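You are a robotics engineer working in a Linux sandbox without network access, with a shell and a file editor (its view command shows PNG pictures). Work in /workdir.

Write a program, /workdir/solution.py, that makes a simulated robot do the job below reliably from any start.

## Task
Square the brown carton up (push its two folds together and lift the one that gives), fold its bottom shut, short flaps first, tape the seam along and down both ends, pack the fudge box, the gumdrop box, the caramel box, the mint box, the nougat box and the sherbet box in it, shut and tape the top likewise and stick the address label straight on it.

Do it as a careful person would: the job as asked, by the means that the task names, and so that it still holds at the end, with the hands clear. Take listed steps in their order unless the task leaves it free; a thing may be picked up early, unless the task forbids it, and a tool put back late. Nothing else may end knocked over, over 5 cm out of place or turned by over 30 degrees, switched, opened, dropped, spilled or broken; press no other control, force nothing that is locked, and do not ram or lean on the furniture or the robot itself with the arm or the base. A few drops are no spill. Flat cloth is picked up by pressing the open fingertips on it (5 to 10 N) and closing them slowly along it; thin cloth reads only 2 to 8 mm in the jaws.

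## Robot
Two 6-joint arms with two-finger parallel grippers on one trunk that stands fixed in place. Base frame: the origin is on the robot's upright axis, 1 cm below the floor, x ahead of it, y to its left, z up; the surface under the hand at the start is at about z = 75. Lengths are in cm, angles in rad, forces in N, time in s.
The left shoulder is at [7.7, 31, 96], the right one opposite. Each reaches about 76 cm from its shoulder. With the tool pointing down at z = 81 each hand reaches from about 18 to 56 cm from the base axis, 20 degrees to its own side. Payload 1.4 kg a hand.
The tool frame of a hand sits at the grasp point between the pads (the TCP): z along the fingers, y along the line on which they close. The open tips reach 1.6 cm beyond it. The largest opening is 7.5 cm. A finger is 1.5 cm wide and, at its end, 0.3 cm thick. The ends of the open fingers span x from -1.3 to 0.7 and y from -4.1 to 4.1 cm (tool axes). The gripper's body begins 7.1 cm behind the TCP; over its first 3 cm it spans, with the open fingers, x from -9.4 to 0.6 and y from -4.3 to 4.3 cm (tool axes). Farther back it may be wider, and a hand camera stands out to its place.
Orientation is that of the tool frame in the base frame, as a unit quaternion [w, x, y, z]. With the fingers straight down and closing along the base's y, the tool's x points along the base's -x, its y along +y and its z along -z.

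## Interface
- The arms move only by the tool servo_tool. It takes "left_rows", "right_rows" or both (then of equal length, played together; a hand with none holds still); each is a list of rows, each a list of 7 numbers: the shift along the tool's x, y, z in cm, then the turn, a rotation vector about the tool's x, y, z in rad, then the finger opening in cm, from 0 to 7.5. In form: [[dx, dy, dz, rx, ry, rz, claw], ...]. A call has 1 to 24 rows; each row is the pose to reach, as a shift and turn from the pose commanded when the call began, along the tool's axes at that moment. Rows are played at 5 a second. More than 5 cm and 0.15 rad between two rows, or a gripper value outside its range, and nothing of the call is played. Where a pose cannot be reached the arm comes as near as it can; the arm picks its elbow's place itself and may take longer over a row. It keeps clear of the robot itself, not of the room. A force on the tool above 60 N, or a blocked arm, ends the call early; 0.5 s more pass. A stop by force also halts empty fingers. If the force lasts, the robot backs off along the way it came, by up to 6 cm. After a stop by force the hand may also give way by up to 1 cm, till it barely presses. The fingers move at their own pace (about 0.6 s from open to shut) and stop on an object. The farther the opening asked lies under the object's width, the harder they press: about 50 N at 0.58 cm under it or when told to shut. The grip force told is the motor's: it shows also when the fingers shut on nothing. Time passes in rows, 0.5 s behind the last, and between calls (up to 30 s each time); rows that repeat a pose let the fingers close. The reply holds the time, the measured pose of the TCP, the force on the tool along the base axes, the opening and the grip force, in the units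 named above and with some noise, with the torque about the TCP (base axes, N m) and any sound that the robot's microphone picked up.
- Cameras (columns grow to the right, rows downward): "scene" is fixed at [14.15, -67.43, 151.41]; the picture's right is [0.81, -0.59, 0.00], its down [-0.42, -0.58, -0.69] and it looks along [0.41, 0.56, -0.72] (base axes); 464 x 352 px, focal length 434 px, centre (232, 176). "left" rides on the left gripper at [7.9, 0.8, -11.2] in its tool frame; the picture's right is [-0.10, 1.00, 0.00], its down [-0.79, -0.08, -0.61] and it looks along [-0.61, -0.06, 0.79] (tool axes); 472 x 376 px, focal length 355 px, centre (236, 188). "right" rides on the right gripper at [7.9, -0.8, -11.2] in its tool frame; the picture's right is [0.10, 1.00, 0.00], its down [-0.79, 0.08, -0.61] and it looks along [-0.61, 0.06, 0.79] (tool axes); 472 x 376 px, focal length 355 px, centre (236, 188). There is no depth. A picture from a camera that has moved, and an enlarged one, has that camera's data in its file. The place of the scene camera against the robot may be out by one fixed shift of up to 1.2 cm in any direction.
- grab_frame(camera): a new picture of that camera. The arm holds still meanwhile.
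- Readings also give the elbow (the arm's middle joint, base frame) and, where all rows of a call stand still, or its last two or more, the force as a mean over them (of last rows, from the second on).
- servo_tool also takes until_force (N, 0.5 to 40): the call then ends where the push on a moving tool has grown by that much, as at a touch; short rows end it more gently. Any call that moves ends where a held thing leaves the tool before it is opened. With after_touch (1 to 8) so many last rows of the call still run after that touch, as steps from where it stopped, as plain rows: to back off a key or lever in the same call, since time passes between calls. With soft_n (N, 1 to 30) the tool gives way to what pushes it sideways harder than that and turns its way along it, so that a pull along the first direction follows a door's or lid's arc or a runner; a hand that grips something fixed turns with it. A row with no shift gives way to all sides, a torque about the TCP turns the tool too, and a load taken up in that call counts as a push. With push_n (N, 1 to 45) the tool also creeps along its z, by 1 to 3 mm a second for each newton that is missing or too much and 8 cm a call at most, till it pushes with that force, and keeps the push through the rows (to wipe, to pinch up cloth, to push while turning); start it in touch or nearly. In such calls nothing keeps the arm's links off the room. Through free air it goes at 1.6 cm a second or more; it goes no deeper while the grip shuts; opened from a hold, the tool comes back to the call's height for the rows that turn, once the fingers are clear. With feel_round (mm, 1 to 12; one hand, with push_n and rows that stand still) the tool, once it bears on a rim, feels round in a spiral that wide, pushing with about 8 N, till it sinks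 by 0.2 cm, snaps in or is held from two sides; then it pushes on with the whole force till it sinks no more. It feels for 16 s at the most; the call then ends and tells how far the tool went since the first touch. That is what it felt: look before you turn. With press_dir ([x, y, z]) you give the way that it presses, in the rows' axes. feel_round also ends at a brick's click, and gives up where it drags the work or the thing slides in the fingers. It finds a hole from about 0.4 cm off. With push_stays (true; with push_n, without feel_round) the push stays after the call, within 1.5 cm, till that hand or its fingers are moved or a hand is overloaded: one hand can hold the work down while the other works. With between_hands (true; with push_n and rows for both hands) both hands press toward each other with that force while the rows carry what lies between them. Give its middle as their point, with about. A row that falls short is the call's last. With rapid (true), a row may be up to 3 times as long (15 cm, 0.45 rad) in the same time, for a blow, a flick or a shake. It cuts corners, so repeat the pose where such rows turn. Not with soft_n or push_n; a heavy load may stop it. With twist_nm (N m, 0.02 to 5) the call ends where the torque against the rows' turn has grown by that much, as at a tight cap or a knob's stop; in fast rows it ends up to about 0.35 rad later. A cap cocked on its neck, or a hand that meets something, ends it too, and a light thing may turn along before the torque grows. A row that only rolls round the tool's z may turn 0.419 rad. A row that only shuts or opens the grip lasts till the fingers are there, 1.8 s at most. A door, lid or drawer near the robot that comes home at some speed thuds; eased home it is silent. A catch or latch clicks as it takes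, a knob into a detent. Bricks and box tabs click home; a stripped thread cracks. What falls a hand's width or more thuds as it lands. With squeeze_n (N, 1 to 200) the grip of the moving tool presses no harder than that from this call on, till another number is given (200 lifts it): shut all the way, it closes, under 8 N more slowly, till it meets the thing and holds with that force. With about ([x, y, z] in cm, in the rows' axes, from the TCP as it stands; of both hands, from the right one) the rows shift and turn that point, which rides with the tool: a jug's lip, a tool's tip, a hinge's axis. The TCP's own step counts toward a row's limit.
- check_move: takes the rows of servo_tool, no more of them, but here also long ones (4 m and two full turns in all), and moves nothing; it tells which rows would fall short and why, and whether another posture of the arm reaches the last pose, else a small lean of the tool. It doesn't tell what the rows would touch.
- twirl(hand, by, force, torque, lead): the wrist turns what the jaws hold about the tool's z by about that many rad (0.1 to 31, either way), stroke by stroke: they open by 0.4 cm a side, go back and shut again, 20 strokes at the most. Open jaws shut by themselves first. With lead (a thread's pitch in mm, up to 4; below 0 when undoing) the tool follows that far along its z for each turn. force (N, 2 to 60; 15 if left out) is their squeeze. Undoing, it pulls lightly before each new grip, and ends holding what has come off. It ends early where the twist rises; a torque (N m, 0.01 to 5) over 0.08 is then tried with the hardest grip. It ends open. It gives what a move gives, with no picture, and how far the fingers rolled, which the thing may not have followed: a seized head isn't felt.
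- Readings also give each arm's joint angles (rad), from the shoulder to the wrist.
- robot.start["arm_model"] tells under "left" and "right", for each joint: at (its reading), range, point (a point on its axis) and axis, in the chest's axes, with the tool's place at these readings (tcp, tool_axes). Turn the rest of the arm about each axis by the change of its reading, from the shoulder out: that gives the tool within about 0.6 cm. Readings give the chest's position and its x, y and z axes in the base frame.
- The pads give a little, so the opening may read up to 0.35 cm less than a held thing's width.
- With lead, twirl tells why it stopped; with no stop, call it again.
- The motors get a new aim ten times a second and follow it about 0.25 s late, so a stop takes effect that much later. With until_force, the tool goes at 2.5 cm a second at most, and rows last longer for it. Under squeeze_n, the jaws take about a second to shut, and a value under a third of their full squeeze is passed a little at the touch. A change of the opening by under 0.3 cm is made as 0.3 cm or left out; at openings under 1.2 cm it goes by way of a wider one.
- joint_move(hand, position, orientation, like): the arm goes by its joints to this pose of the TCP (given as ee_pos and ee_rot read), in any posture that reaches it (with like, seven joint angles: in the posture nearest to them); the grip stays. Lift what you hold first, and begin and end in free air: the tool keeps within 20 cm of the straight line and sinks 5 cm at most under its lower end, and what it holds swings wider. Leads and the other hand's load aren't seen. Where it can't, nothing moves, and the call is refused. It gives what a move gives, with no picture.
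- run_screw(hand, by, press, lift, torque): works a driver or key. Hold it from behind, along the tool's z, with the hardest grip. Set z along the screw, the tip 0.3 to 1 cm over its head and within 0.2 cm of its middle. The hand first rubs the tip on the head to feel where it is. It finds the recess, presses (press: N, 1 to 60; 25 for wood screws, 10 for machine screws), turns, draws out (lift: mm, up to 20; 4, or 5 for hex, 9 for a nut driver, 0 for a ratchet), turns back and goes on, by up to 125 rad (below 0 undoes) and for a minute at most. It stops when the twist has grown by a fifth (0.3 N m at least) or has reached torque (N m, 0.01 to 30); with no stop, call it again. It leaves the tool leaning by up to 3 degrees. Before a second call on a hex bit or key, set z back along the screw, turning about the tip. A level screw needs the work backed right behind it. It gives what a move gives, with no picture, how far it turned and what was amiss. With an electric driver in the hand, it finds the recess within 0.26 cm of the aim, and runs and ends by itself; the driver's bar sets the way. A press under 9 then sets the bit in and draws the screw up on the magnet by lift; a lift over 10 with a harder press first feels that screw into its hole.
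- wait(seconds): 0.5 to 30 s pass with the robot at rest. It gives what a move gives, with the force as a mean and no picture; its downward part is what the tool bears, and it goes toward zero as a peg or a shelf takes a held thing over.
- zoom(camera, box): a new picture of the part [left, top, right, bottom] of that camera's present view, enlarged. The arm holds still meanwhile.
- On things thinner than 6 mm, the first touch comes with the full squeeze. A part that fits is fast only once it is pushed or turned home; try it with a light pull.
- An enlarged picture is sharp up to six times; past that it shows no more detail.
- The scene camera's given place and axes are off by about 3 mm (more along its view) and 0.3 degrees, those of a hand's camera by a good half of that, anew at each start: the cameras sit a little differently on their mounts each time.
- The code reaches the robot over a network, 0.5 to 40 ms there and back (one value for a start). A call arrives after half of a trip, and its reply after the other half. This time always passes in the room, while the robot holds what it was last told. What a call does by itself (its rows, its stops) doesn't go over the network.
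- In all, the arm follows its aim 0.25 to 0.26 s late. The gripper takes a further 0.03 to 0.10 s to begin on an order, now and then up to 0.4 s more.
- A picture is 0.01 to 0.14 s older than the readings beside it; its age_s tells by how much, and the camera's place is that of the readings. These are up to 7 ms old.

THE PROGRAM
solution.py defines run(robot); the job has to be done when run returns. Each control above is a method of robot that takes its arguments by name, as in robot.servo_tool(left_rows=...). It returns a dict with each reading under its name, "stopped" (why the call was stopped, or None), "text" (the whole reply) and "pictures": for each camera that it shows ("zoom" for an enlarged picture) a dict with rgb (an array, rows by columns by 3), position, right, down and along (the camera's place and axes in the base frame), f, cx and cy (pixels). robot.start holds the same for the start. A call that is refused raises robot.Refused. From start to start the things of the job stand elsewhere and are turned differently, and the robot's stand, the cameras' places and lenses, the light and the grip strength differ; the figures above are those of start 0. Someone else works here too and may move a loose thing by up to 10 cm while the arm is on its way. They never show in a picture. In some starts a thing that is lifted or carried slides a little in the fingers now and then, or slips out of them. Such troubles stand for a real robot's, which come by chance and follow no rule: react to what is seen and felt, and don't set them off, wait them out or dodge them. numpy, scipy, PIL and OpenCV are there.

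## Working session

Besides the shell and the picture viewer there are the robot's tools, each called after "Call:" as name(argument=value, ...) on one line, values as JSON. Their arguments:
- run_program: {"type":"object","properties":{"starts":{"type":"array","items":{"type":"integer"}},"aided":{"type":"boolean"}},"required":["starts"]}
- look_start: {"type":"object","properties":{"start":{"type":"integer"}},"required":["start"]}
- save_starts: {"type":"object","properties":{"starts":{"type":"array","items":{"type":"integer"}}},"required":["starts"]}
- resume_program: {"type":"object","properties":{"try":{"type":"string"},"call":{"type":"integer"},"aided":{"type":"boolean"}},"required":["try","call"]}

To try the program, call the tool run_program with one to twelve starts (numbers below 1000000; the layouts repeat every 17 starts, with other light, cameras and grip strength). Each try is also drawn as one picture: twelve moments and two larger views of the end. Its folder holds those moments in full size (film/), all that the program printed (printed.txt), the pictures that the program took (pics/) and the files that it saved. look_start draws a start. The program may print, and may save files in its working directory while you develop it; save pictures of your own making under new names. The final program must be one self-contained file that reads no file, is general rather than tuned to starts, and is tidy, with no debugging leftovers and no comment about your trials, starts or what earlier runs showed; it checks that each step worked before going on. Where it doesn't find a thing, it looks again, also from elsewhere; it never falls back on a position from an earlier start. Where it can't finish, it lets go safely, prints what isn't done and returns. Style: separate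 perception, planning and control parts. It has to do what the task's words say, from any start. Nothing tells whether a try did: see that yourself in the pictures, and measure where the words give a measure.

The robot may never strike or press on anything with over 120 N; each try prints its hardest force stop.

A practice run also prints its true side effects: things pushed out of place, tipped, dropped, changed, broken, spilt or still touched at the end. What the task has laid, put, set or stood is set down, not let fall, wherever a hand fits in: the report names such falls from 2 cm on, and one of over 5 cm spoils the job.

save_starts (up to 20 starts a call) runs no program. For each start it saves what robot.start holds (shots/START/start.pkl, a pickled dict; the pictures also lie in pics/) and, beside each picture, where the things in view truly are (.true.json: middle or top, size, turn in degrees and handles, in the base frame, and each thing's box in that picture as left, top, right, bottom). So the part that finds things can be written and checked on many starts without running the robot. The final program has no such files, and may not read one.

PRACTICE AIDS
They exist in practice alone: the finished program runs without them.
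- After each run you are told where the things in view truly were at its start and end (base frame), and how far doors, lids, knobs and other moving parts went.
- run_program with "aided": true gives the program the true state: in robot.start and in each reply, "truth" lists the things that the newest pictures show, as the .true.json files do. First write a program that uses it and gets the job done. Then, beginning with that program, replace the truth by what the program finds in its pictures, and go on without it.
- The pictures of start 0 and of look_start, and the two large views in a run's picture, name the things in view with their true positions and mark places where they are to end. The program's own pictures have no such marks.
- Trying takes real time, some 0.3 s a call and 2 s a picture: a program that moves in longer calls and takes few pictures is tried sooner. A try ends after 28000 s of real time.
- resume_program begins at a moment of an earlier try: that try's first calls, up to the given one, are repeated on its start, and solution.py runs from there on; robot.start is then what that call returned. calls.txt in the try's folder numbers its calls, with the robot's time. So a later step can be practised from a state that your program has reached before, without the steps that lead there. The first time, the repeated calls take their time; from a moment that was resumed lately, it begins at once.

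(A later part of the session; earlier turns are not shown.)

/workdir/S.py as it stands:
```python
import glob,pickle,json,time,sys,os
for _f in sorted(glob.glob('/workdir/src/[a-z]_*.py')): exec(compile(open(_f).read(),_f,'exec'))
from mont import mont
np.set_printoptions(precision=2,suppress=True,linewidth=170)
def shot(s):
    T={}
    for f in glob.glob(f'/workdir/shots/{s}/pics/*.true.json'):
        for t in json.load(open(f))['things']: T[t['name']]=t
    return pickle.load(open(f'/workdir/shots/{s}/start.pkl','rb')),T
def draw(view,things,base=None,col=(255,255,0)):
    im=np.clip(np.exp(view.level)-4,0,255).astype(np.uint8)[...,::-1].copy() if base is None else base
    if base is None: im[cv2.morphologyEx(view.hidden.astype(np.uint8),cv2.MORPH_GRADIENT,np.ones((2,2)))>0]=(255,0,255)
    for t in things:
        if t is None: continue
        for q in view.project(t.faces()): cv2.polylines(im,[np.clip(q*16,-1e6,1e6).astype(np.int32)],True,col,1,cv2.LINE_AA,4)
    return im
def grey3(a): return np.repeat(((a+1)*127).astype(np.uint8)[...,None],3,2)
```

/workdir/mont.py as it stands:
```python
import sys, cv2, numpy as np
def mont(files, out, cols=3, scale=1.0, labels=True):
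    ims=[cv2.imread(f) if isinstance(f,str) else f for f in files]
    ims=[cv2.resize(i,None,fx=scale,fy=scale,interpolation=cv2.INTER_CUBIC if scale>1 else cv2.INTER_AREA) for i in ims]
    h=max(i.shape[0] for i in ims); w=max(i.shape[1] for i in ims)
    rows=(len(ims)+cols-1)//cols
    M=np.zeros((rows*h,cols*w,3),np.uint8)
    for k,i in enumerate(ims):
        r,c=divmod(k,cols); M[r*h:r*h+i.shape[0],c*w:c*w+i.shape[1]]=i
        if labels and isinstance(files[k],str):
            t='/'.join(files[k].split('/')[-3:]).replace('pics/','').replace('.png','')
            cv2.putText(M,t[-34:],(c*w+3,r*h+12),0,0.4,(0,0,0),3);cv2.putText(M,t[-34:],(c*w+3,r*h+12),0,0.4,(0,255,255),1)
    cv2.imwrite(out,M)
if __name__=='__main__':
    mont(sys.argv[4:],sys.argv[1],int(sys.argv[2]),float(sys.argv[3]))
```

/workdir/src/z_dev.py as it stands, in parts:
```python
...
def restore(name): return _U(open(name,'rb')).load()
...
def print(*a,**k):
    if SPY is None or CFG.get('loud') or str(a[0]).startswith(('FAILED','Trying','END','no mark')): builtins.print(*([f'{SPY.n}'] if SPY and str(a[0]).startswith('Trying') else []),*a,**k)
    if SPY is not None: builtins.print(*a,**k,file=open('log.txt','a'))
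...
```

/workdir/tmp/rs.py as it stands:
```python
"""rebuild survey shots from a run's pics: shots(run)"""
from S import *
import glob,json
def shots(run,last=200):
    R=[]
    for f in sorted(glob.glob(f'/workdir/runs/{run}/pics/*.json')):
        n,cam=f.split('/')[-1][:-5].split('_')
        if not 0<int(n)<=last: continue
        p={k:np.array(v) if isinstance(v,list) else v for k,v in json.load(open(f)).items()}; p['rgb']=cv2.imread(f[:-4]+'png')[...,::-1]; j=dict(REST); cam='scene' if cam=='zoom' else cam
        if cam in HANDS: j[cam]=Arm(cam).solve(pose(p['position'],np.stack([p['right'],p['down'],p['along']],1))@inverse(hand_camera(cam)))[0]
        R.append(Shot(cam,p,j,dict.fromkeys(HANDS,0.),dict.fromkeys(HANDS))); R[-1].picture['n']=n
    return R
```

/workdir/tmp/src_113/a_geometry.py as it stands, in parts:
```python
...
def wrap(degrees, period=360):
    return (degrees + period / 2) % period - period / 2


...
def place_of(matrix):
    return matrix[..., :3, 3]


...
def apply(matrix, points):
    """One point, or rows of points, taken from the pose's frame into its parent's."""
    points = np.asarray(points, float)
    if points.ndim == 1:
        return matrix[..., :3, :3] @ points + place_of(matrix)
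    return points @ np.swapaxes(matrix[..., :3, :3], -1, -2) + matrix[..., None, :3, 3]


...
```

```bash
cd /workdir && ./show Erector | cut -c1-170; ./show plan_slide wall_touches plan_turn plan_squaring_spot distance_to; tail -5 tmp/sr.out
```

```text
# j_job.py
class Erector(BoxHandler):
    """Squares the carton, stands it up and turns it over."""

    def squeeze_folds(self, carton, pitches, force, corner=0.):
        """Aims for both hands that push the two folds toward each other."""
        tools = {'left': fold_touch(carton, 'left', pitches['left'], corner, -0.25),
                 'right': fold_touch(carton, 'right', pitches['right'], corner, -0.25 - 2.75 * ramp(corner, 25, 90))}
        way = unit(place_of(tools['right'] - tools['left']))
        forces = {'left': force * carton.way(1, 0, 0) - 2 * UP, 'right': -force * way}
        return {hand: self.hands.pressing(hand, tools[hand], forces[hand]) for hand in HANDS}

    def fold_pitch(self, hand, corners):
        carton = self.place.carton
        return plan_fold_pitch(self.hands.arm[hand], lambda pitch: [fold_touch(carton, hand, pitch, corner, up, 1.5)
                                                                    for corner in corners for up in (4, 0.5)], self.room(carton), 0)

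    def slide_flat(self, goal):
        """Between two pads, which grip the card where the fingers' outsides would slip."""
        hands, carton = self.hands, self.place.carton
        ways = [carton.moved_to(blend(carton.frame, goal.frame, part)) for part in np.linspace(0, 1, 6)]
        stations = [(carton, 4, 1.5), (carton, -0.1, 1.5), *((way, -0.1) for way in (carton, *ways)), (goal, 0.3, 1.5), (goal, 4, 1.5)]
        paths, aims, pull = {}, {}, 2 * unit(goal.place - carton.place)
        for hand in HANDS:
            pitch = plan_fold_pitch(hands.arm[hand], lambda pitch: [fold_clasp(way, hand, pitch, up, 1.5) for way in (carton, goal)
                                                                    for up in (4, 0.5)], self.room(carton), OPEN, 0)
            paths[hand] = [fold_clasp(way, hand, pitch, *offsets) for way, *offsets in stations]
            forces = [*(carton.way(-push * SIDE[hand], 0, -2.5) for push in (0, 2, 6)),
                      *(way.way(-7 * SIDE[hand], 0, -1.5) + pull for way in ways[1:])]
            aims[hand] = [hands.pressing(hand, tool, force) for tool, force in zip(paths[hand][1:], forces)]
        hands.grip(left=OPEN, right=OPEN)
        for hand in HANDS:
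            hands.travel(hand, paths[hand][0], self.room())
        for stage in (slice(1), slice(1, 3), slice(3, None)):
            hands.move(**{hand: aims[hand][stage] for hand in HANDS}, step=0.8)
        self.place.carton = ways[-1]
        hands.move(**{hand: paths[hand][-2:] for hand in HANDS}, step=1.2)

    def unfold(self):
        """Push the folds together, lift the right one as it gives, and lead it up until the walls stand."""
        hands, carton = self.hands, self.place.carton
        corner = carton.corner if carton.corner > 8 else 0
        pitches = {hand: self.fold_pitch(hand, (corner, 45, 90)) for hand in HANDS}
        hands.grip(left=0, right=0)
        for hand in HANDS:
            hands.travel(hand, fold_touch(carton, hand, pitches[hand], corner, 4, 1.5), self.room())
        out = 1.5 if corner else 0.6
        hands.move(**{hand: fold_touch(carton, hand, pitches[hand], corner, -0.25, out) for hand in HANDS}, step=1.2)
        for force in (2, 4 if corner else 8):
            hands.move(**self.squeeze_folds(carton, pitches, force, corner), step=1)
        if not corner:
            corner, spans = 32, []
            for force in range(8, 42, 3):
                hands.move(**self.squeeze_folds(carton, pitches, force, corner), step=1)
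                spans.append(norm(hands.fingertip('left') - hands.fingertip('right')) + 0.06 * force)
                if spans[-1] < min(spans[0] - 0.6, carton.length + carton.width + 1):
                    break
        aims = [self.squeeze_folds(carton, pitches, 4, now) for now in np.linspace(corner + 3, 94, 7)]
        hands.move(**{hand: [aim[hand] for aim in aims] for hand in HANDS}, step=1.2)
        hands.wait(4)
        hands.move(right=[self.squeeze_folds(carton, pitches, 0, now)['right'] for now in (85, 70, 55)], step=1.2)
        self.place.carton = carton.opened_to(50)
        hands.draw_back('left', 5)
        hands.draw_back('right', 5, carton.way(1, 0, 1))

    def overbend(self):
        """Lean the walls so far over that they spring back to square.

        The left hand keeps the carton from sliding until the right one can do so by pressing down on it.
        """
        hands, carton = self.hands, self.place.carton
        stations = [(carton.corner, 3, STRADDLE_GAP, 3), *((corner, 1.6, STRADDLE_GAP) for corner in np.linspace(carton.corner, 104, 4)),
                    (104, 0, STRADDLE_GAP), *((corner, 0, OPEN) for corner in (104, 114, 124, 136)), (88, 3, OPEN, 3)]
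        pitch = plan_fold_pitch(hands.arm['right'], lambda pitch: [fold_straddle(carton, pitch, *station) for station in stations],
                                self.room(carton), OPEN, 5)
        hover, *tools, clear = (fold_straddle(carton, pitch, *station) for station in stations)
        rising, leaning, pitch = tools[:5], tools[5:], self.fold_pitch('left', [104])
        hands.grip(left=0, right=STRADDLE_GAP)
        hands.travel('left', fold_touch(carton, 'left', pitch, 104, 3, 2.5), self.room())
        hands.move(left=[fold_touch(carton, 'left', pitch, 104, up, 0.3) for up in (1, -0.5)], step=1.2)
        hands.travel('right', hover, self.room())
        self.place.carton = carton.opened_to(104)
        for tool, press in zip(rising, (0, 0, 0, 0, 10)):
            hands.insist(right=hands.pressing('right', tool, carton.way(-3, 0, -press)), step=1)
        hands.gap['right'] = OPEN
        hands.insist(right=hands.pressing('right', leaning[0], carton.way(-1, 0, -12)), step=1)
        hands.draw_back('left', 8, carton.way(-1, 0, 0.7))
        hands.travel('left', ASIDE['left'], self.room())
        hands.move(right=[hands.pressing('right', tool, carton.way(-1, 0, -press)) for tool, press in zip(leaning[1:], (12, 11, 10))],
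                   step=0.8)
        hands.wait(7)
        hands.move(right=[*leaning[:0:-1], clear], step=1.2)
        self.place.carton = carton.opened_to(90)

    def square_up(self):
        goal = plan_squaring_spot(self.place, self.spot)
        self.eyes.look_at_carton(x=3, y=3)
        self.shape(lambda carton: carton.is_near(goal, 2.5, 7), lambda: self.slide_flat(goal), 4, x=3, y=3)
        self.shape(lambda carton: carton.corner > 28, self.unfold, corner=15, y=3)
        self.shape(lambda carton: carton.corner > 84, self.overbend, corner=10, y=3)

    def take_flap(self, hand, tools):
        """Begin a planned pinch; gives the poses that remain."""
        hands = self.hands
        self.give_way(OTHER[hand], tools)
        hands.grip(**{hand: PINCH_GAP})
        hands.travel(hand, tools[0], self.room())
        hands.move(**{hand: tools[1]}, step=1.5)
        hands.pinch(hand)
        return tools[2:]

    def tip_upright(self, goal):
        """Take the upper flap that faces the robot, and roll the carton onto its far end."""
        hands, carton = self.hands, self.place.carton
        states = standing_up(carton, goal, 30)
        _, first, *tools, clear = plan_pinch(hands.arm['left'], 'F', states, self.room(carton), 0.03)
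        hands.travel('right', ASIDE['right'], self.room())
        hands.grip(left=6)
        bent, straight = (place_of(state.flap_frame('F') @ shift(z=carton.flap - 1.5)) for state in (states[0][1], carton))
        astride = pose(straight - bent) @ first
        hovers = pose(carton.way(*grid([0, 3, -3], [-5, -4, -3], 0))) @ astride
        hands.travel('left', hovers[np.minimum(hands.arm['left'].solve(hovers)[1], 0.05).argmax()], self.room())
        hands.move(left=[astride, first @ shift(y=2 * np.sign(first[2, 1]))], step=1)
        hands.gap['left'] = 2
        hands.move(left=first, step=0.7)
        hands.pinch('left')
        hands.move(left=tools, step=0.7, turn=0.05)
        self.place.carton = replace(carton.moved_to(goal.frame), lying=False)
        hands.unpinch('left', clear)

    def stand_bottom_up(self):
        self.shape(lambda carton: not carton.lying, lambda: self.tip_upright(self.spot), x=3, y=3, yaw=8, corner=6, F=8)

    def stand_on_bottom(self):
        self.shape(lambda carton: not carton.lying, lambda: self.tip_upright(self.packing_spot), x=2, y=2, yaw=6, F=8, N=4)

    def take_between_tips(self, plan, goal, squeeze):
        """Set both fingertips on the carton; gives each hand's planned poses from there on, and the aims that squeeze at them."""
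        hands, carton = self.hands, self.place.carton
        paths = {hand: plan(hands.arm[hand], hand, carton, goal, self.room(carton), squeeze) for hand in HANDS}
        ways = unit(apply(paths['right'], FINGERTIP) - apply(paths['left'], FINGERTIP))
        aims = {hand: [hands.pressing(hand, tool, -squeeze * SIDE[hand] * way) for tool, way in zip(paths[hand], ways)][1:-1]
                for hand in HANDS}
        hands.grip(left=0, right=0)
        self.give_way('left', paths['right'][:1])
        for hand in ('right', 'left'):
            hands.travel(hand, paths[hand][0], self.room())
        hands.move(**{hand: paths[hand][1] for hand in HANDS}, step=0.7)
        return {hand: paths[hand][1:] for hand in HANDS}, aims

    def shift_standing(self, plan, goal, squeeze):
        """Between two fingertips, which at the end make up for what they have lagged."""
        hands, carton = self.hands, self.place.carton
        paths, aims = self.take_between_tips(plan, goal, squeeze)
        targets = {hand: goal.point(apply(inverse(carton.frame), hands.fingertip(hand))[0], -SIDE[hand] * (goal.width / 2 + CARD), 0)
                   for hand in HANDS}
        hands.move(**aims, step=0.7)
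        lags = {hand: pose((targets[hand] - hands.fingertip(hand)) * [1, 1, 0]) for hand in HANDS}
        self.place.carton = carton.moved_to(goal.frame)
        hands.move(**{hand: lags[hand] @ aims[hand][-1] for hand in HANDS}, step=0.7)
        hands.move(**{hand: lags[hand] @ paths[hand][-2:] for hand in HANDS}, step=0.7)

    def bring_toward(self, spot):
        """A full carton would skew if it were turned by the middles of its walls, so it is first slid and then turned."""
        carton = self.place.carton
        if carton.is_near(spot, 2, 90):
            with contextlib.suppress(NoWay):
                return self.shift_standing(plan_turn, replace(carton, yaw=spot.yaw), 1)
        elif carton.contents:
            spot = replace(spot, yaw=carton.yaw)
        return self.shift_standing(plan_slide, spot, 9 if carton.contents else 6)

    def set_on_spot(self, spot):
        leeway = iter(((2, 3), (2, 3), (2.5, 4), (3.5, 5), (5, 8)))
        self.shape(lambda carton: carton.is_near(spot, *next(leeway)), lambda: self.bring_toward(spot), 4, x=2, y=2, yaw=5)

    def roll_over(self):
        """A quarter turn between two fingertips."""
        with contextlib.suppress(Trouble):
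            self.set_on_spot(self.spot)
        goal = plan_rolling_spot(self.place, self.spot)
        paths, aims = self.take_between_tips(plan_roll, goal, 11)
        self.hands.move(**{hand: aims[hand][0] for hand in HANDS}, step=0.7)
        self.hands.move(**{hand: aims[hand][1:] for hand in HANDS}, step=0.7)
        self.place.carton = replace(goal, corner=self.place.carton.corner)
        self.hands.move(**{hand: paths[hand][-2:] for hand in HANDS}, step=0.7)

    def lay_on_side(self):
        standing = self.place.carton
        self.until(lambda: self.place.carton.lying, self.roll_over, lambda: self.eyes.look_at_rolled_carton(standing), tries=4)
# g_plans.py
def plan_slide(arm, hand, carton, goal, room, squeeze):
    """Poses in which a gripping fingertip takes the carton along by the middle of a wall."""
    frames, rooms = wall_touches(hand, carton, goal, 0, room)
    for least in (0.2, 0):
        with contextlib.suppress(NoWay):
            return plan_touch(arm, frames, rooms, SIDE[hand] * squeeze * Y, least=least)
    return plan_touch(arm, frames, rooms, SIDE[hand] * squeeze * Y, tip_lead)
# g_plans.py
def wall_touches(hand, carton, goal, along, room):
    """A point on a long wall as the standing carton goes to the goal, and the rooms; the first and last are clear of it.

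    The left hand has the far wall, the right one the near wall.
    """
    ways = [carton.moved_to(blend(carton.frame, goal.frame, part)) for part in (0, 0, 0.5, 1, 1)]
    frames = [way.frame @ shift(along, -SIDE[hand] * (carton.width / 2 + CARD + out), carton.rim - 3.5)
              for way, out in zip(ways, (3, 0, 0, 0, 3))]
    return frames, [room.plus(way.blocks()) for way in ways]
# g_plans.py
def plan_turn(arm, hand, carton, goal, room, squeeze):
    """Poses in which a fingertip turns the carton on the spot, by one end of a wall."""
    along = 0.35 * carton.length * SIDE[hand] * np.sign(goal.yaw - carton.yaw)
    return plan_touch(arm, *wall_touches(hand, carton, goal, along, room), SIDE[hand] * squeeze * Y, tip_lead)
# g_plans.py
def plan_squaring_spot(place, spot):
    """Where to slide the flat carton, with room at both folds for a finger."""
    carton = place.carton
    x, y, yaw = grid(np.arange(38, 52, 1.5), np.arange(-22, 12, 2), np.arange(-100, -74, 5))
    ways = [replace(carton, x=carton.x + part * (x - carton.x), y=carton.y + part * (y - carton.y),
                    yaw=carton.yaw + part * (yaw - carton.yaw)) for part in (0.2, 0.5, 0.8, 1)]
    fixed, goals = [place.label, place.gun, place.board], ways[-1]
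    space = [distance_to(fixed, way.patch((-21, 21), (-14, 14))).min(1) for way in ways]
    merit = (np.minimum(np.min(space, 0), 2) + np.minimum(space[-1], 4)
             + np.minimum(distance_to(fixed, goals.point(22, 0, 1.5)), 7)
             + np.minimum(place.inside_edges(goals.patch((-21, 4), (-14, 14))).min(1), 0)
             - 0.1 * np.hypot(x - spot.x + 1, y - spot.y) - 0.05 * np.abs(yaw + 87))
    return goals.moved_to(goals.frame[merit.argmax()])
# c_things.py
def distance_to(things, points):
    return np.min([np.full(points.shape[:-1], 99.)]
                  + [block.distance(points) for thing in things for block in thing.blocks()], 0)
```

```bash
cd /workdir && export PYTHONPATH=$PYTHONPATH:.:tmp OMP_NUM_THREADS=1 OPENBLAS_NUM_THREADS=1 && head -30 tmp/sl.py; python tmp/sl.py 2>&1 | tail -40 | cut -c1-170; cat tmp/sr.out | tail -12
```

```text
from S import *
job=restore('runs/112_start133/fail.pkl'); place=job.place; arms=job.hands.arm
for x,y,yaw in [(58.9,1.3,-45),(55,0,-57),(54,3,-59),(55,4,-61),(52,-12,-43),(50,8,-70)]:
    c=place.carton=replace(place.carton,x=x,y=y,yaw=yaw); o=[]
    for h in HANDS:
        try: p=plan_slide(arms[h],h,c,job.spot,room_of(place,c),6); o.append((h,round(float(tip_grip(p[1],c.way(0,SIDE[h],0))),2),p[1][:3,2].round(2)))
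        except NoWay: o.append((h,None))
    print(x,y,yaw,o)
58.9 1.3 -45 [('left', 0.05, array([ 0.22, -0.97,  0.08])), ('right', 0.65, array([ 0.58,  0.78, -0.24]))]
55 0 -57 [('left', -0.47, array([ 0.29, -0.95, -0.14])), ('right', 0.56, array([ 0.72,  0.64, -0.25]))]
54 3 -59 [('left', -0.44, array([ 0.23, -0.97, -0.04])), ('right', 0.56, array([ 0.75,  0.62, -0.25]))]
55 4 -61 [('left', -0.53, array([ 0.31, -0.95, -0.01])), ('right', 0.56, array([ 0.77,  0.59, -0.25]))]
52 -12 -43 [('left', 0.24, array([-0.  , -1.  ,  0.07])), ('right', 0.59, array([ 0.54,  0.77, -0.34]))]
50 8 -70 [('left', -0.51, array([ 0.14, -0.99, -0.06])), ('right', 0.43, array([ 0.73,  0.6 , -0.33]))]
46
('107_start104', [], {'fudge': (1.3, -2, [7.5, 4.9, 3.2])})
('100_start108', ['sherbet'], {})
('100_start111', [], {'sherbet': (12.3, 83, [4.1, 2.6, 6.3])})
('112_start138', [], {'fudge': (0.5, -58, [7.7, 5.0, 3.3]), 'gumdrop': (1.1, 10, [7.7, 4.9, 2.7])})
('113_start143', [], {'fudge': (1.0, 0, [8.3, 3.5, 5.4]), 'gumdrop': (1.7, -70, [4.4, 2.5, 6.9])})
('113_start148', [], {'nougat': (2.7, 89, [9.2, 5.1, 3.2]), 'sherbet': (15.3, -21, [7.4, 4.9, 3.0])})
```

```bash
cd /workdir && cat tmp/sr.py | head -30; for d in runs/10[4-9]_* runs/11[0-3]_*; do [ -f $d/log.txt ] && awk -v D=$d '/^#/{step=$1} /left the tool/ && /^ *\[/{print D, "after", step, substr($0,1,12), "|", substr(prev,1,75)} /^ *[0-9]+ \. /{prev=$0}' $d/log.txt; done | grep -v "overbend\|insist" | cut -c6-130
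```

```text
"""regression of the survey's box search over saved runs"""
from S import *
import S,sys,glob,time
from rs import shots
from multiprocessing import Pool
def one(run):
    try: job=restore(f'runs/{run}/mark0.pkl')[0]
    except Exception as e: return run,'nomark'
    P=job.place; cal=job.eyes.calibration; old=dict(P.boxes); P.boxes.clear()
    last=int(open(f'runs/{run}/log.txt').read().split('#0')[1].split('@')[1].split()[0])
    views=[cal.view(s).beside(P.carton) for s in shots(run,last)]
    if not views: return run,'nopics'
    miss=job.eyes.find_things(views)
    return run,miss,{n:(round(float(norm(b.place-old[n].place)),1),round(float(wrap(b.yaw-old[n].yaw,180))),b.size.round(1).tolist()) for n,b in P.boxes.items() if norm(b.place-old[n].place)>0.6 or abs(wrap(b.yaw-old[n].yaw,180))>6 or b.size[2]>b.size[1]}
runs={}
for f in sorted(glob.glob('runs/09[2-9]*/mark0.pkl')+glob.glob('runs/1*/mark0.pkl')): r=f.split('/')[1]; runs[r.split('_')[1]]=r
with Pool(2) as p: R=p.map(one,list(runs.values()),1)
print(len(R)); [print(r) for r in R if r[1] or r[2]]
105_start1 after #0    [163] sto |    147 . _exp:24 | l tip -46.4 -7.8 0.9 lag 0.2 0.1 0.1 F -1 -1 1 g7.5/0
105_start1 after #0    [202] sto |    185 . _exp:24 | l tip -46.5 -8.3 0.9 lag -0.1 0.2 0.1 F -0 -1 1 g7.5/0
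105_start1 after #0    [234] sto |    224 . _exp:24 | l tip -46.5 -8.7 1.0 lag -0.1 0.3 0.2 F 0 0 1 g7.5/0
105_start1 after #0    [244] sto |    224 . _exp:24 | l tip -46.5 -8.7 1.0 lag -0.1 0.3 0.2 F 0 0 1 g7.5/0
105_start1 after #0    [314] sto |    309 . _exp:24 | l tip -38.2 15.7 0.7 lag -0.2 0.4 0.4 F 2 -7 1 g7.5/0
105_start1 after #0    [403] sto |    392 . _exp:24 | l tip -39.5 14.8 0.9 lag -0.1 0.1 0.1 F 1 -3 1 g7.5/0
105_start1 after #0    [567] sto |    543 . _exp:24 | l tip -32.6 9.7 0.5 lag 0.1 0.2 0.1 F 0 -0 1 g7.5/0
105_start1 after #0    [590] sto |    582 . _exp:24 | l tip -32.8 2.0 2.4 lag -0.3 -1.6 -1.9 F -2 -2 8 g7.5/0
105_start1 after #0    [613] sto |    605 . _exp:24 | l tip -32.1 -7.6 0.8 lag 0.1 0.4 0.2 F 0 1 2 g7.5/0
105_start104 after #0    [140] sto |    132 . _exp:24 | l tip -32.6 -20.3 0.7 lag 0.1 0.2 -0.0 F 0 1 0 g7.5/0
105_start104 after #0    [280] sto |    273 . _exp:24 | l tip -33.1 -3.7 0.9 lag -0.1 0.0 -0.2 F -2 -0 4 g7.5/0
105_start104 after #0    [333] sto |    310 . _exp:24 | l tip -33.1 -3.7 0.8 lag -0.0 0.1 0.0 F 1 -0 2 g7.5/0
105_start104 after #0    [377] sto |    347 . _exp:24 | l tip -32.9 -3.6 0.9 lag -0.0 0.0 -0.1 F -1 -1 2 g7.5/0
105_start104 after #0    [470] sto |    452 . _exp:24 | l tip -40.5 4.4 0.9 lag 0.0 0.1 -0.0 F -2 -1 2 g7.5/0
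105_start104 after #0    [512] sto |    492 . _exp:24 | l tip -40.6 4.1 0.9 lag -0.1 0.0 -0.0 F -1 -1 4 g7.5/0
105_start104 after #0    [578] sto |    570 . _exp:24 | l tip -50.7 0.5 0.9 lag -0.1 0.1 0.1 F -0 -1 2 g7.5/0
105_start12 after #0    [126] sto |    118 . _exp:24 | l tip -16.6 24.9 1.2 lag 0.2 0.1 -0.1 F -3 -7 2 g7.5/0
105_start12 after #0    [134] sto |    118 . _exp:24 | l tip -16.6 24.9 1.2 lag 0.2 0.1 -0.1 F -3 -7 2 g7.5/0
105_start12 after #0    [272] sto |    264 . _exp:24 | l tip -20.9 24.7 2.5 lag 0.0 -0.4 -0.5 F -1 1 -0 g7.5/0
105_start12 after #0    [320] sto |    311 . _exp:24 | l tip -17.8 27.9 1.5 lag -0.1 -0.1 -0.2 F -2 -5 1 g7.5/0
105_start12 after #0    [352] sto |    335 . _exp:24 | l tip -35.2 26.8 1.9 lag -0.2 -0.4 -1.0 F 0 1 4 g7.5/0
105_start12 after #0    [388] sto |    377 . _exp:24 | l tip -34.3 26.1 1.3 lag -0.0 -0.0 0.3 F -2 -5 1 g7.5/0
105_start12 after #0    [447] sto |    428 . _exp:24 | l tip -35.3 26.0 1.2 lag -0.1 0.2 0.2 F -2 -3 1 g7.5/0
105_start12 after #0    [527] sto |    519 . _exp:24 | l tip -42.9 -10.7 1.1 lag 0.1 -0.1 -0.2 F -0 -1 3 g7.5/0
105_start12 after #0    [528] sto |    519 . _exp:24 | l tip -42.9 -10.7 1.1 lag 0.1 -0.1 -0.2 F -0 -1 3 g7.5/0
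105_start12 after #0    [561] sto |    544 . _exp:24 | l tip -29.5 14.9 0.8 lag 0.0 -0.0 -0.1 F -1 -1 3 g7.5/0
105_start12 after #0    [562] sto |    544 . _exp:24 | l tip -29.5 14.9 0.8 lag 0.0 -0.0 -0.1 F -1 -1 3 g7.5/0
105_start3 after #0    [87] stop |    69 . _exp:24 | l tip -25.9 -7.1 0.7 lag 0.0 0.3 0.2 F 0 0 1 g7.5/0
105_start3 after #0    [97] stop |    69 . _exp:24 | l tip -25.9 -7.1 0.7 lag 0.0 0.3 0.2 F 0 0 1 g7.5/0
105_start3 after #0    [121] sto |    112 . _exp:24 | l tip -6.5 -22.1 0.9 lag 0.1 0.3 0.1 F 0 -1 2 g7.5/0
105_start3 after #0    [164] sto |    136 . _exp:24 | l tip -37.2 -0.9 0.8 lag 0.1 0.1 0.1 F -0 1 1 g7.5/0
105_start3 after #0    [165] sto |    136 . _exp:24 | l tip -37.2 -0.9 0.8 lag 0.1 0.1 0.1 F -0 1 1 g7.5/0
105_start3 after #0    [303] sto |    294 . _exp:24 | l tip -27.0 7.5 0.8 lag 0.0 0.2 0.1 F 0 -1 1 g7.5/0
105_start3 after #0    [358] sto |    337 . _exp:24 | l tip -26.9 7.2 0.6 lag 0.2 0.1 0.3 F 0 -2 1 g7.5/0
105_start3 after #0    [390] sto |    372 . _exp:24 | l tip -28.3 -18.7 0.5 lag -0.1 0.1 -0.0 F -1 0 0 g7.5/0
105_start3 after #0    [499] sto |    463 . _exp:24 | l tip -28.6 -17.5 0.4 lag 0.1 0.1 -0.2 F -1 -1 1 g7.5/0
105_start3 after #0    [590] sto |    582 . _exp:24 | l tip -39.8 9.2 0.6 lag 0.0 0.0 0.2 F 0 -1 1 g7.5/0
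105_start3 after #0    [609] sto |    582 . _exp:24 | l tip -39.8 9.2 0.6 lag 0.0 0.0 0.2 F 0 -1 1 g7.5/0
107_start104 after #0    [144] sto |    132 . _exp:23 | l tip -32.6 -20.5 0.7 lag 0.0 0.3 -0.0 F 0 -0 0 g7.5/0
107_start12 after #0    [117] sto |    72 . _exp:23 | l tip -33.5 -3.7 0.4 lag -0.0 0.2 -0.0 F -1 -1 -0 g7.5/0
107_start12 after #0    [513] sto |    484 . _exp:23 | l tip -16.9 25.5 2.5 lag -0.2 -0.5 -1.4 F -1 -3 6 g7.5/0
107_start12 after #0    [558] sto |    527 . _exp:23 | l tip -16.8 25.2 1.4 lag -0.2 0.0 0.0 F -1 -3 1 g7.5/0
107_start12 after #0    [605] sto |    572 . _exp:23 | l tip -17.2 25.2 1.2 lag -0.1 0.2 0.2 F -2 -6 1 g7.5/0
107_start12 after #0    [645] sto |    620 . _exp:23 | l tip -35.7 25.6 1.6 lag -0.3 -0.0 -0.6 F 0 -1 1 g7.5/0
107_start12 after #0    [692] sto |    667 . _exp:23 | l tip -35.4 25.9 1.6 lag 0.0 0.0 -0.3 F -1 -4 2 g7.5/0
107_start12 after #0    [1145] st |    1135 . _exp:23 | l tip -29.4 16.3 0.8 lag 0.0 0.1 0.2 F -1 -0 1 g7.5/0
107_start3 after #0    [436] sto |    395 . _exp:23 | l tip -8.3 -23.6 0.5 lag 0.0 0.1 0.0 F 0 0 1 g7.5/0
107_start3 after #0    [1087] st |    1069 . _exp:23 | l tip -38.8 9.9 1.6 lag 0.1 -0.0 -0.7 F 2 0 7 g7.5/0
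107_start3 after #0    [1208] st |    1169 . _exp:23 | l tip -38.2 9.3 0.5 lag -0.1 0.2 0.4 F 1 -1 1 g7.5/0
108_start106 after #1    [239] sto |    223 . lower:4 | l tip -20.8 19.6 0.7 lag -0.1 0.2 0.3 F 0 -1 2 g7.5/0
108_start119 after #1    [116] sto |    112 . lower:4 | l tip -30.3 -2.2 1.7 lag 0.2 -0.6 -0.3 F 1 -4 1 g7.5/0
108_start119 after #14    [856] sto |    840 . lower:4 | l tip -24.0 29.6 0.9 lag 0.3 0.1 -0.1 F -1 -2 5 g7.5/0
108_start120 after #1    [202] sto |    184 . lower:4 | l tip -25.0 6.4 0.7 lag 0.1 0.1 0.1 F -1 0 1 g7.5/0
108_start120 after #14    [864] sto |    844 . lower:4 | l tip -16.5 32.8 0.8 lag 0.2 0.2 0.2 F 2 -0 1 g7.5/0
108_start126 after #1    [251] sto |    231 . lower:4 | l tip -36.1 29.7 0.9 lag 0.1 0.1 0.1 F 0 3 0 g7.5/0
108_start126 after #11    [722] sto |    704 . lower:4 | l tip -27.1 8.9 0.5 lag 0.1 0.2 -0.0 F 0 -0 1 g7.5/0
108_start132 after #1    [152] sto |    151 . take_box:11 | l tip -29.5 -6.3 6.6 lag 0.2 0.4 0.3 F -0 0 -2 g4.8/
108_start132 after #11    [746] sto |    728 . lower:4 | l tip -14.4 39.8 0.5 lag 0.1 0.1 0.1 F -1 -2 1 g7.5/0
108_start132 after #11    [785] sto |    784 . take_box:11 | l tip -14.4 39.2 5.7 lag 0.1 0.2 0.6 F 1 -1 -2 g4.8/
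112_start124 after #1    [113] sto |    97 . lower:4 | l tip -29.9 -14.6 0.9 lag -0.0 0.1 0.0 F -0 -0 1 g7.5/0
112_start126 after #1    [137] sto |    117 . lower:4 | l tip -28.1 -5.6 0.6 lag 0.1 0.0 -0.1 F 1 1 -0 g7.5/0
112_start126 after #1    [182] sto |    160 . lower:4 | l tip -27.9 -5.2 0.6 lag 0.0 0.0 -0.0 F -0 -0 1 g7.5/0
112_start126 after #1    [257] sto |    243 . lower:4 | l tip -35.2 5.8 0.8 lag 0.0 0.2 0.1 F 0 -0 1 g7.5/0
112_start126 after #1    [332] sto |    314 . lower:4 | l tip -36.1 29.8 0.9 lag 0.1 0.1 0.1 F -0 -0 2 g7.5/0
112_start126 after #1    [412] sto |    394 . lower:4 | l tip -10.5 22.3 1.4 lag -0.1 0.1 -0.0 F -2 -3 1 g7.5/0
112_start133 after #1    [251] sto |    227 . lower:4 | l tip -25.3 13.4 1.3 lag -0.0 0.1 0.1 F -0 -1 2 g7.5/0
112_start133 after #1    [474] sto |    460 . lower:4 | l tip -25.3 26.5 2.1 lag -0.1 -0.4 -1.4 F -4 -11 7 g7.5/
112_start136 after #10    [641] sto |    640 . take_box:11 | l tip -29.0 34.0 5.8 lag 0.4 1.2 1.0 F -0 1 -5 g5.2/
112_start138 after #14    [773] sto |    772 . take_box:11 | l tip -34.5 35.9 6.6 lag 0.3 0.2 0.2 F -1 -1 -2 g4.4
112_start140 after #1    [298] sto |    282 . lower:4 | l tip -12.5 21.6 1.7 lag 0.1 0.3 0.5 F -3 -5 2 g7.5/0
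112_start140 after #10    [940] sto |    939 . take_box:11 | l tip -16.3 35.1 6.8 lag -0.1 -0.0 0.1 F 1 -0 -2 g5.
113_start120 after #1    [191] sto |    169 . lower:4 | l tip -25.1 11.5 1.4 lag 0.1 0.0 0.1 F -1 4 2 g7.5/0
113_start120 after #1    [240] sto |    218 . lower:4 | l tip -25.7 11.0 0.7 lag -0.1 0.1 -0.1 F -2 1 5 g7.5/0
113_start120 after #1    [345] sto |    344 . take_box:11 | l tip -27.1 8.8 5.9 lag 0.1 0.4 0.7 F 1 3 -2 g4.9/5
113_start120 after #11    [917] sto |    916 . take_box:11 | l tip 5.4 24.6 6.2 lag 0.4 0.2 0.6 F 1 0 -2 g5.2/3
113_start120 after #11    [994] sto |    976 . lower:4 | l tip -22.0 20.8 0.3 lag 0.2 0.0 0.1 F -0 1 -0 g7.5/0
113_start130 after #1    [347] sto |    329 . lower:4 | l tip -6.2 21.7 0.9 lag -0.0 -0.1 -0.1 F -1 -2 1 g7.5/0
113_start133 after #1    [258] sto |    226 . lower:4 | l tip -25.3 13.3 1.6 lag -0.2 0.2 0.0 F -1 1 1 g7.5/0
113_start140 after #1    [116] sto |    115 . take_box:11 | l tip -25.5 -9.8 6.5 lag 0.3 0.3 0.5 F 1 0 -3 g5.3/4
113_start142 after #1    [167] sto |    151 . lower:4 | l tip -32.7 -25.3 0.5 lag -0.1 0.0 -0.1 F -0 -1 2 g7.5/0
113_start142 after #6    [617] sto |    613 . draw_back:4 | l tip -7.6 8.6 22.9 lag 0.0 0.0 0.1 F -1 -1 -2 g0.0/
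113_start142 after #13    [1004] st |    986 . lower:4 | l tip -5.5 25.5 0.4 lag 0.0 0.1 -0.0 F -1 -1 0 g7.5/0
113_start144 after #18    [1204] st |    1202 . take_gun:17 | r tip 23.7 -59.3 0.4 lag 0.2 0.0 0.1 F -0 1 1 g7.5/
113_start144 after #18    [1226] st |    1224 . take_gun:17 | r tip 25.7 -60.8 0.7 lag 0.1 0.1 -0.2 F -1 0 2 g7.5
113_start145 after #1    [270] sto |    256 . lower:4 | l tip -37.1 -2.7 1.1 lag -0.2 0.2 0.1 F 1 0 1 g7.5/0
113_start146 after #1    [317] sto |    303 . lower:4 | l tip -31.9 15.5 2.1 lag 0.1 -0.3 -0.5 F -0 -6 3 g7.5/0
```

```bash
cd /workdir && export PYTHONPATH=$PYTHONPATH:.:tmp OMP_NUM_THREADS=1 OPENBLAS_NUM_THREADS=1 && python - <<'E'
from S import *
for run,ns in (('107_start104',['fudge']),('100_start108',['sherbet']),('100_start111',['sherbet']),('112_start138',['fudge','gumdrop']),('113_start143',['fudge','gumdrop']),('113_start148',['nougat','sherbet'])):
    J,_,_,T=restore(f'runs/{run}/mark0.pkl')
    for n in ns:
        b=J.place.boxes[n]; t=T.get(n+' box')
        print(run,n,t and ((place_of(b.middle)-apply(J.dev['G'],t['centre'])).round(1),round(wrap(b.yaw-t['yaw']-90,180))),b.size.round(1))
import glob,re
ts=[]
for d in sorted(glob.glob('runs/10[5-9]_*')+glob.glob('runs/11[0-3]_*')):
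    try: L=open(d+'/log.txt').read(); C={int(l.split()[0]):l for l in open(d+'/calls.txt') if l.split() and l.split()[0].isdigit()}
    except: continue
    g=None
    for m in re.finditer(r'(\d+) gripped|\[(\d+)\] stopped.*left the tool',L):
        if m[1]: g=int(m[1])
        elif g and int(m[2])-g<8 and int(m[2]) in C:
            ts.append(round(float(C[int(m[2])].split()[1])-float(C[g].split()[1]),1)); g=None
print(sorted(ts))
E
grep -A7 "^ *9[0-9][0-9] gripped" runs/113_start140/log.txt | head -9 | cut -c1-70; sed -n 910,925p runs/113_start140/calls.txt
```

```text
107_start104 fudge (array([ 0.6, -0.8,  2.4]), 3) [5.3 3.5 8.1]
100_start108 sherbet (array([ 0.2,  0.1, -0. ]), 1) [6.7 4.5 2.8]
100_start111 sherbet (array([ 0.1,  0.2, -0.1]), 0) [7.5 4.9 3.1]
112_start138 fudge (array([0.2, 0.6, 1.6]), 58) [4.3 2.8 6.7]
112_start138 gumdrop (array([-0.4,  1.2,  1.1]), -11) [7.7 2.8 5. ]
113_start143 fudge (array([-0.8, -0.3, -0. ]), 2) [8.4 5.5 3.6]
113_start143 gumdrop (array([-0.3, -1.6,  0.8]), -26) [7.2 2.6 4.6]
113_start148 nougat (array([-0.2,  0.1,  0. ]), 1) [8.  4.5 2.8]
113_start148 sherbet (array([  7.6, -13.3,   0.6]), 19) [6.4 2.6 4.2]
[1.0, 1.0, 1.0, 1.2, 1.5, 1.5, 1.6, 1.8, 1.8, 2.0, 2.1, 2.2, 2.3, 2.4, 2.5, 2.5, 2.7, 2.7, 3.2, 3.3, 3.4, 3.4, 3.6, 3.7, 3.9, 3.9, 4.3, 4.5, 7.4]
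   919 gripped [(4.72, 4.3), (7.5, 0.0)]
   920 . take_box:11 | l tip -13.7 20.6 6.1 lag 0.2 0.1 0.3 F 1 0 -1 g
   922 . pack_box:13 | l tip -1.3 2.8 5.4 lag 0.0 0.1 0.2 F 3 0 1 g4.7
   923 . pack_box:15 | l tip -1.4 3.0 1.5 lag 0.2 0.1 0.4 F -7 -1 1 g4
   925 . pack_box:18 | l tip 0.4 1.5 22.4 lag -0.1 -0.0 0.0 F 5 -1 1 g
  929 see(46.7,3.0,-28) c89 F-4 L-17 | T(46.2,2.5,-31) t0 c88 ft-6 lt-
   929 in: f[ 7.5  3.2 -2.7]1/0 g[-1.5 -3.3 -3.1]0/3 c[ 6.9 -2.4 -2.8]
#14 pack the mint  @929 2s
--
910 1465.7 s servo_tool
911 1466.8 s servo_tool
912 1467.5 s servo_tool
913 1469.1 s servo_tool
914 1470.4 s servo_tool
915 1472.0 s servo_tool
916 1473.2 s servo_tool
917 1474.9 s servo_tool
918 1475.6 s servo_tool
919 1476.3 s servo_tool
920 1477.9 s servo_tool
921 1482.0 s servo_tool
922 1484.9 s servo_tool
923 1486.7 s servo_tool
924 1488.0 s servo_tool
925 1491.5 s servo_tool
```

```bash
cd /workdir && export PYTHONPATH=$PYTHONPATH:.:tmp OMP_NUM_THREADS=1 OPENBLAS_NUM_THREADS=1 && ./show Label label_pinch tip_glide tip_grip tip_lead; grep -n "^LABEL_" src/*.py; grep -n "^class " src/j_job.py; grep -n "^def sin\|^def cos\|^def tan" -A2 src/a_geometry.py; cat ed.py
```

```text
# c_things.py
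class Label(Thing):
    """The label, with x along it away from the end that overhangs its feeder. That end may be bent up."""
    height: float = 7.5
    bent: float = 0.
    LENGTH, WIDTH = 11.4, 7.6

    face = property(lambda self: self.frame @ shift(z=self.height))

    def blocks(self):
        """The feeder, and the label on it."""
        return [Block(self.frame @ shift(2.6, 0, self.height / 2), vec(5.9, 6, self.height / 2)),
                Block(self.face, vec(self.LENGTH / 2, self.WIDTH / 2, 0.5))]

    def faces(self):
        halves = self.face @ shift(self.LENGTH / 4), self.face @ rot_y(self.bent) @ shift(-self.LENGTH / 4)
        return apply(np.stack(np.broadcast_arrays(*halves), -3), rectangle(self.LENGTH / 2, self.WIDTH))
# g_plans.py
def label_pinch(face, tilt, slant, flip):
    """The tool with a label's end between its pads, bent up by the tilt."""
    tip = fingertip_at(vec(0, -1.6 * sin(slant), 0), rot_z(slant) @ rot_y(90) @ rot_z(90 + flip))
    return face @ shift(Label.LENGTH / 2 - LABEL_FREE) @ rot_y(tilt) @ tip
# b_arm.py
def tip_glide(attitude, way):
    """Above 0 if it touches with its smooth outside, or its smooth edge on the camera's side."""
    edge, side, end = np.moveaxis(unit(way) @ attitude[..., :3, :3], -1, 0)
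    return np.minimum(np.maximum(edge - 0.78, np.abs(side) - 0.92), end - 0.22)
# b_arm.py
def tip_grip(attitude, way):
    """Above 0 if a fingertip that presses this way touches with its rubber end."""
    edge, side, end = np.moveaxis(unit(way) @ attitude[..., :3, :3], -1, 0)
    return np.where(end > 0, 1 - np.hypot(edge / np.where(edge > 0, 0.64, 0.45), side / 0.9), -1)
# b_arm.py
def tip_lead(attitude, way):
    """Above 0 if it does not trail so much that the finger's flank would ride up on the thing."""
    return attitude[..., :3, 2] @ unit(way) + 0.15
src/g_plans.py:476:LABEL_FREE = 9.7        # how much of the label sticks out of the fingers
src/g_plans.py:477:LABEL_PIN = 4.4         # from its middle to where it is pressed on first
5:class Worker:
108:class BoxHandler(Worker):
222:class Packer(BoxHandler):
268:class GunHandler(Worker):
356:class Erector(BoxHandler):
547:class Folder(Erector):
746:class Taper(GunHandler):
850:class Labeller(Worker):
924:class Job(Folder, Packer, Taper, Labeller):
23:def sin(degrees):
24-    return np.sin(np.radians(degrees))
25-
--
27:def cos(degrees):
28-    return np.cos(np.radians(degrees))
29-
"""rep(file, old, new) / redef(file, name, text): edit helpers"""
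import re,glob
def _f(f): return glob.glob(f'/workdir/src/{f}*.py')[0] if '/' not in f else f
def rep(f,a,b):
    f=_f(f); s=open(f).read(); assert s.count(a)==1,(f,s.count(a),a[:70]); open(f,'w').write(s.replace(a,b))
def redef(f,name,text):
    f=_f(f); L=open(f).read().split('\n'); I=[i for i,l in enumerate(L) if re.match(rf'\s*(def|class) {name}\b',l)]; assert len(I)==1,(f,name,I); i=I[0]
    ind=len(L[i])-len(L[i].lstrip()); j=i+1
    while j<len(L) and (not L[j].strip() or len(L[j])-len(L[j].lstrip())>ind): j+=1
    if text.strip():
        while not L[j-1].strip(): j-=1
    L[i:j]=text.strip('\n').split('\n') if text.strip() else []; open(f,'w').write('\n'.join(L))
def add(f,text,method=False):
    f=_f(f); s=open(f).read().rstrip('\n'); open(f,'w').write(s+('\n\n' if method else '\n\n\n')+text.strip('\n')+'\n\n\n')
```

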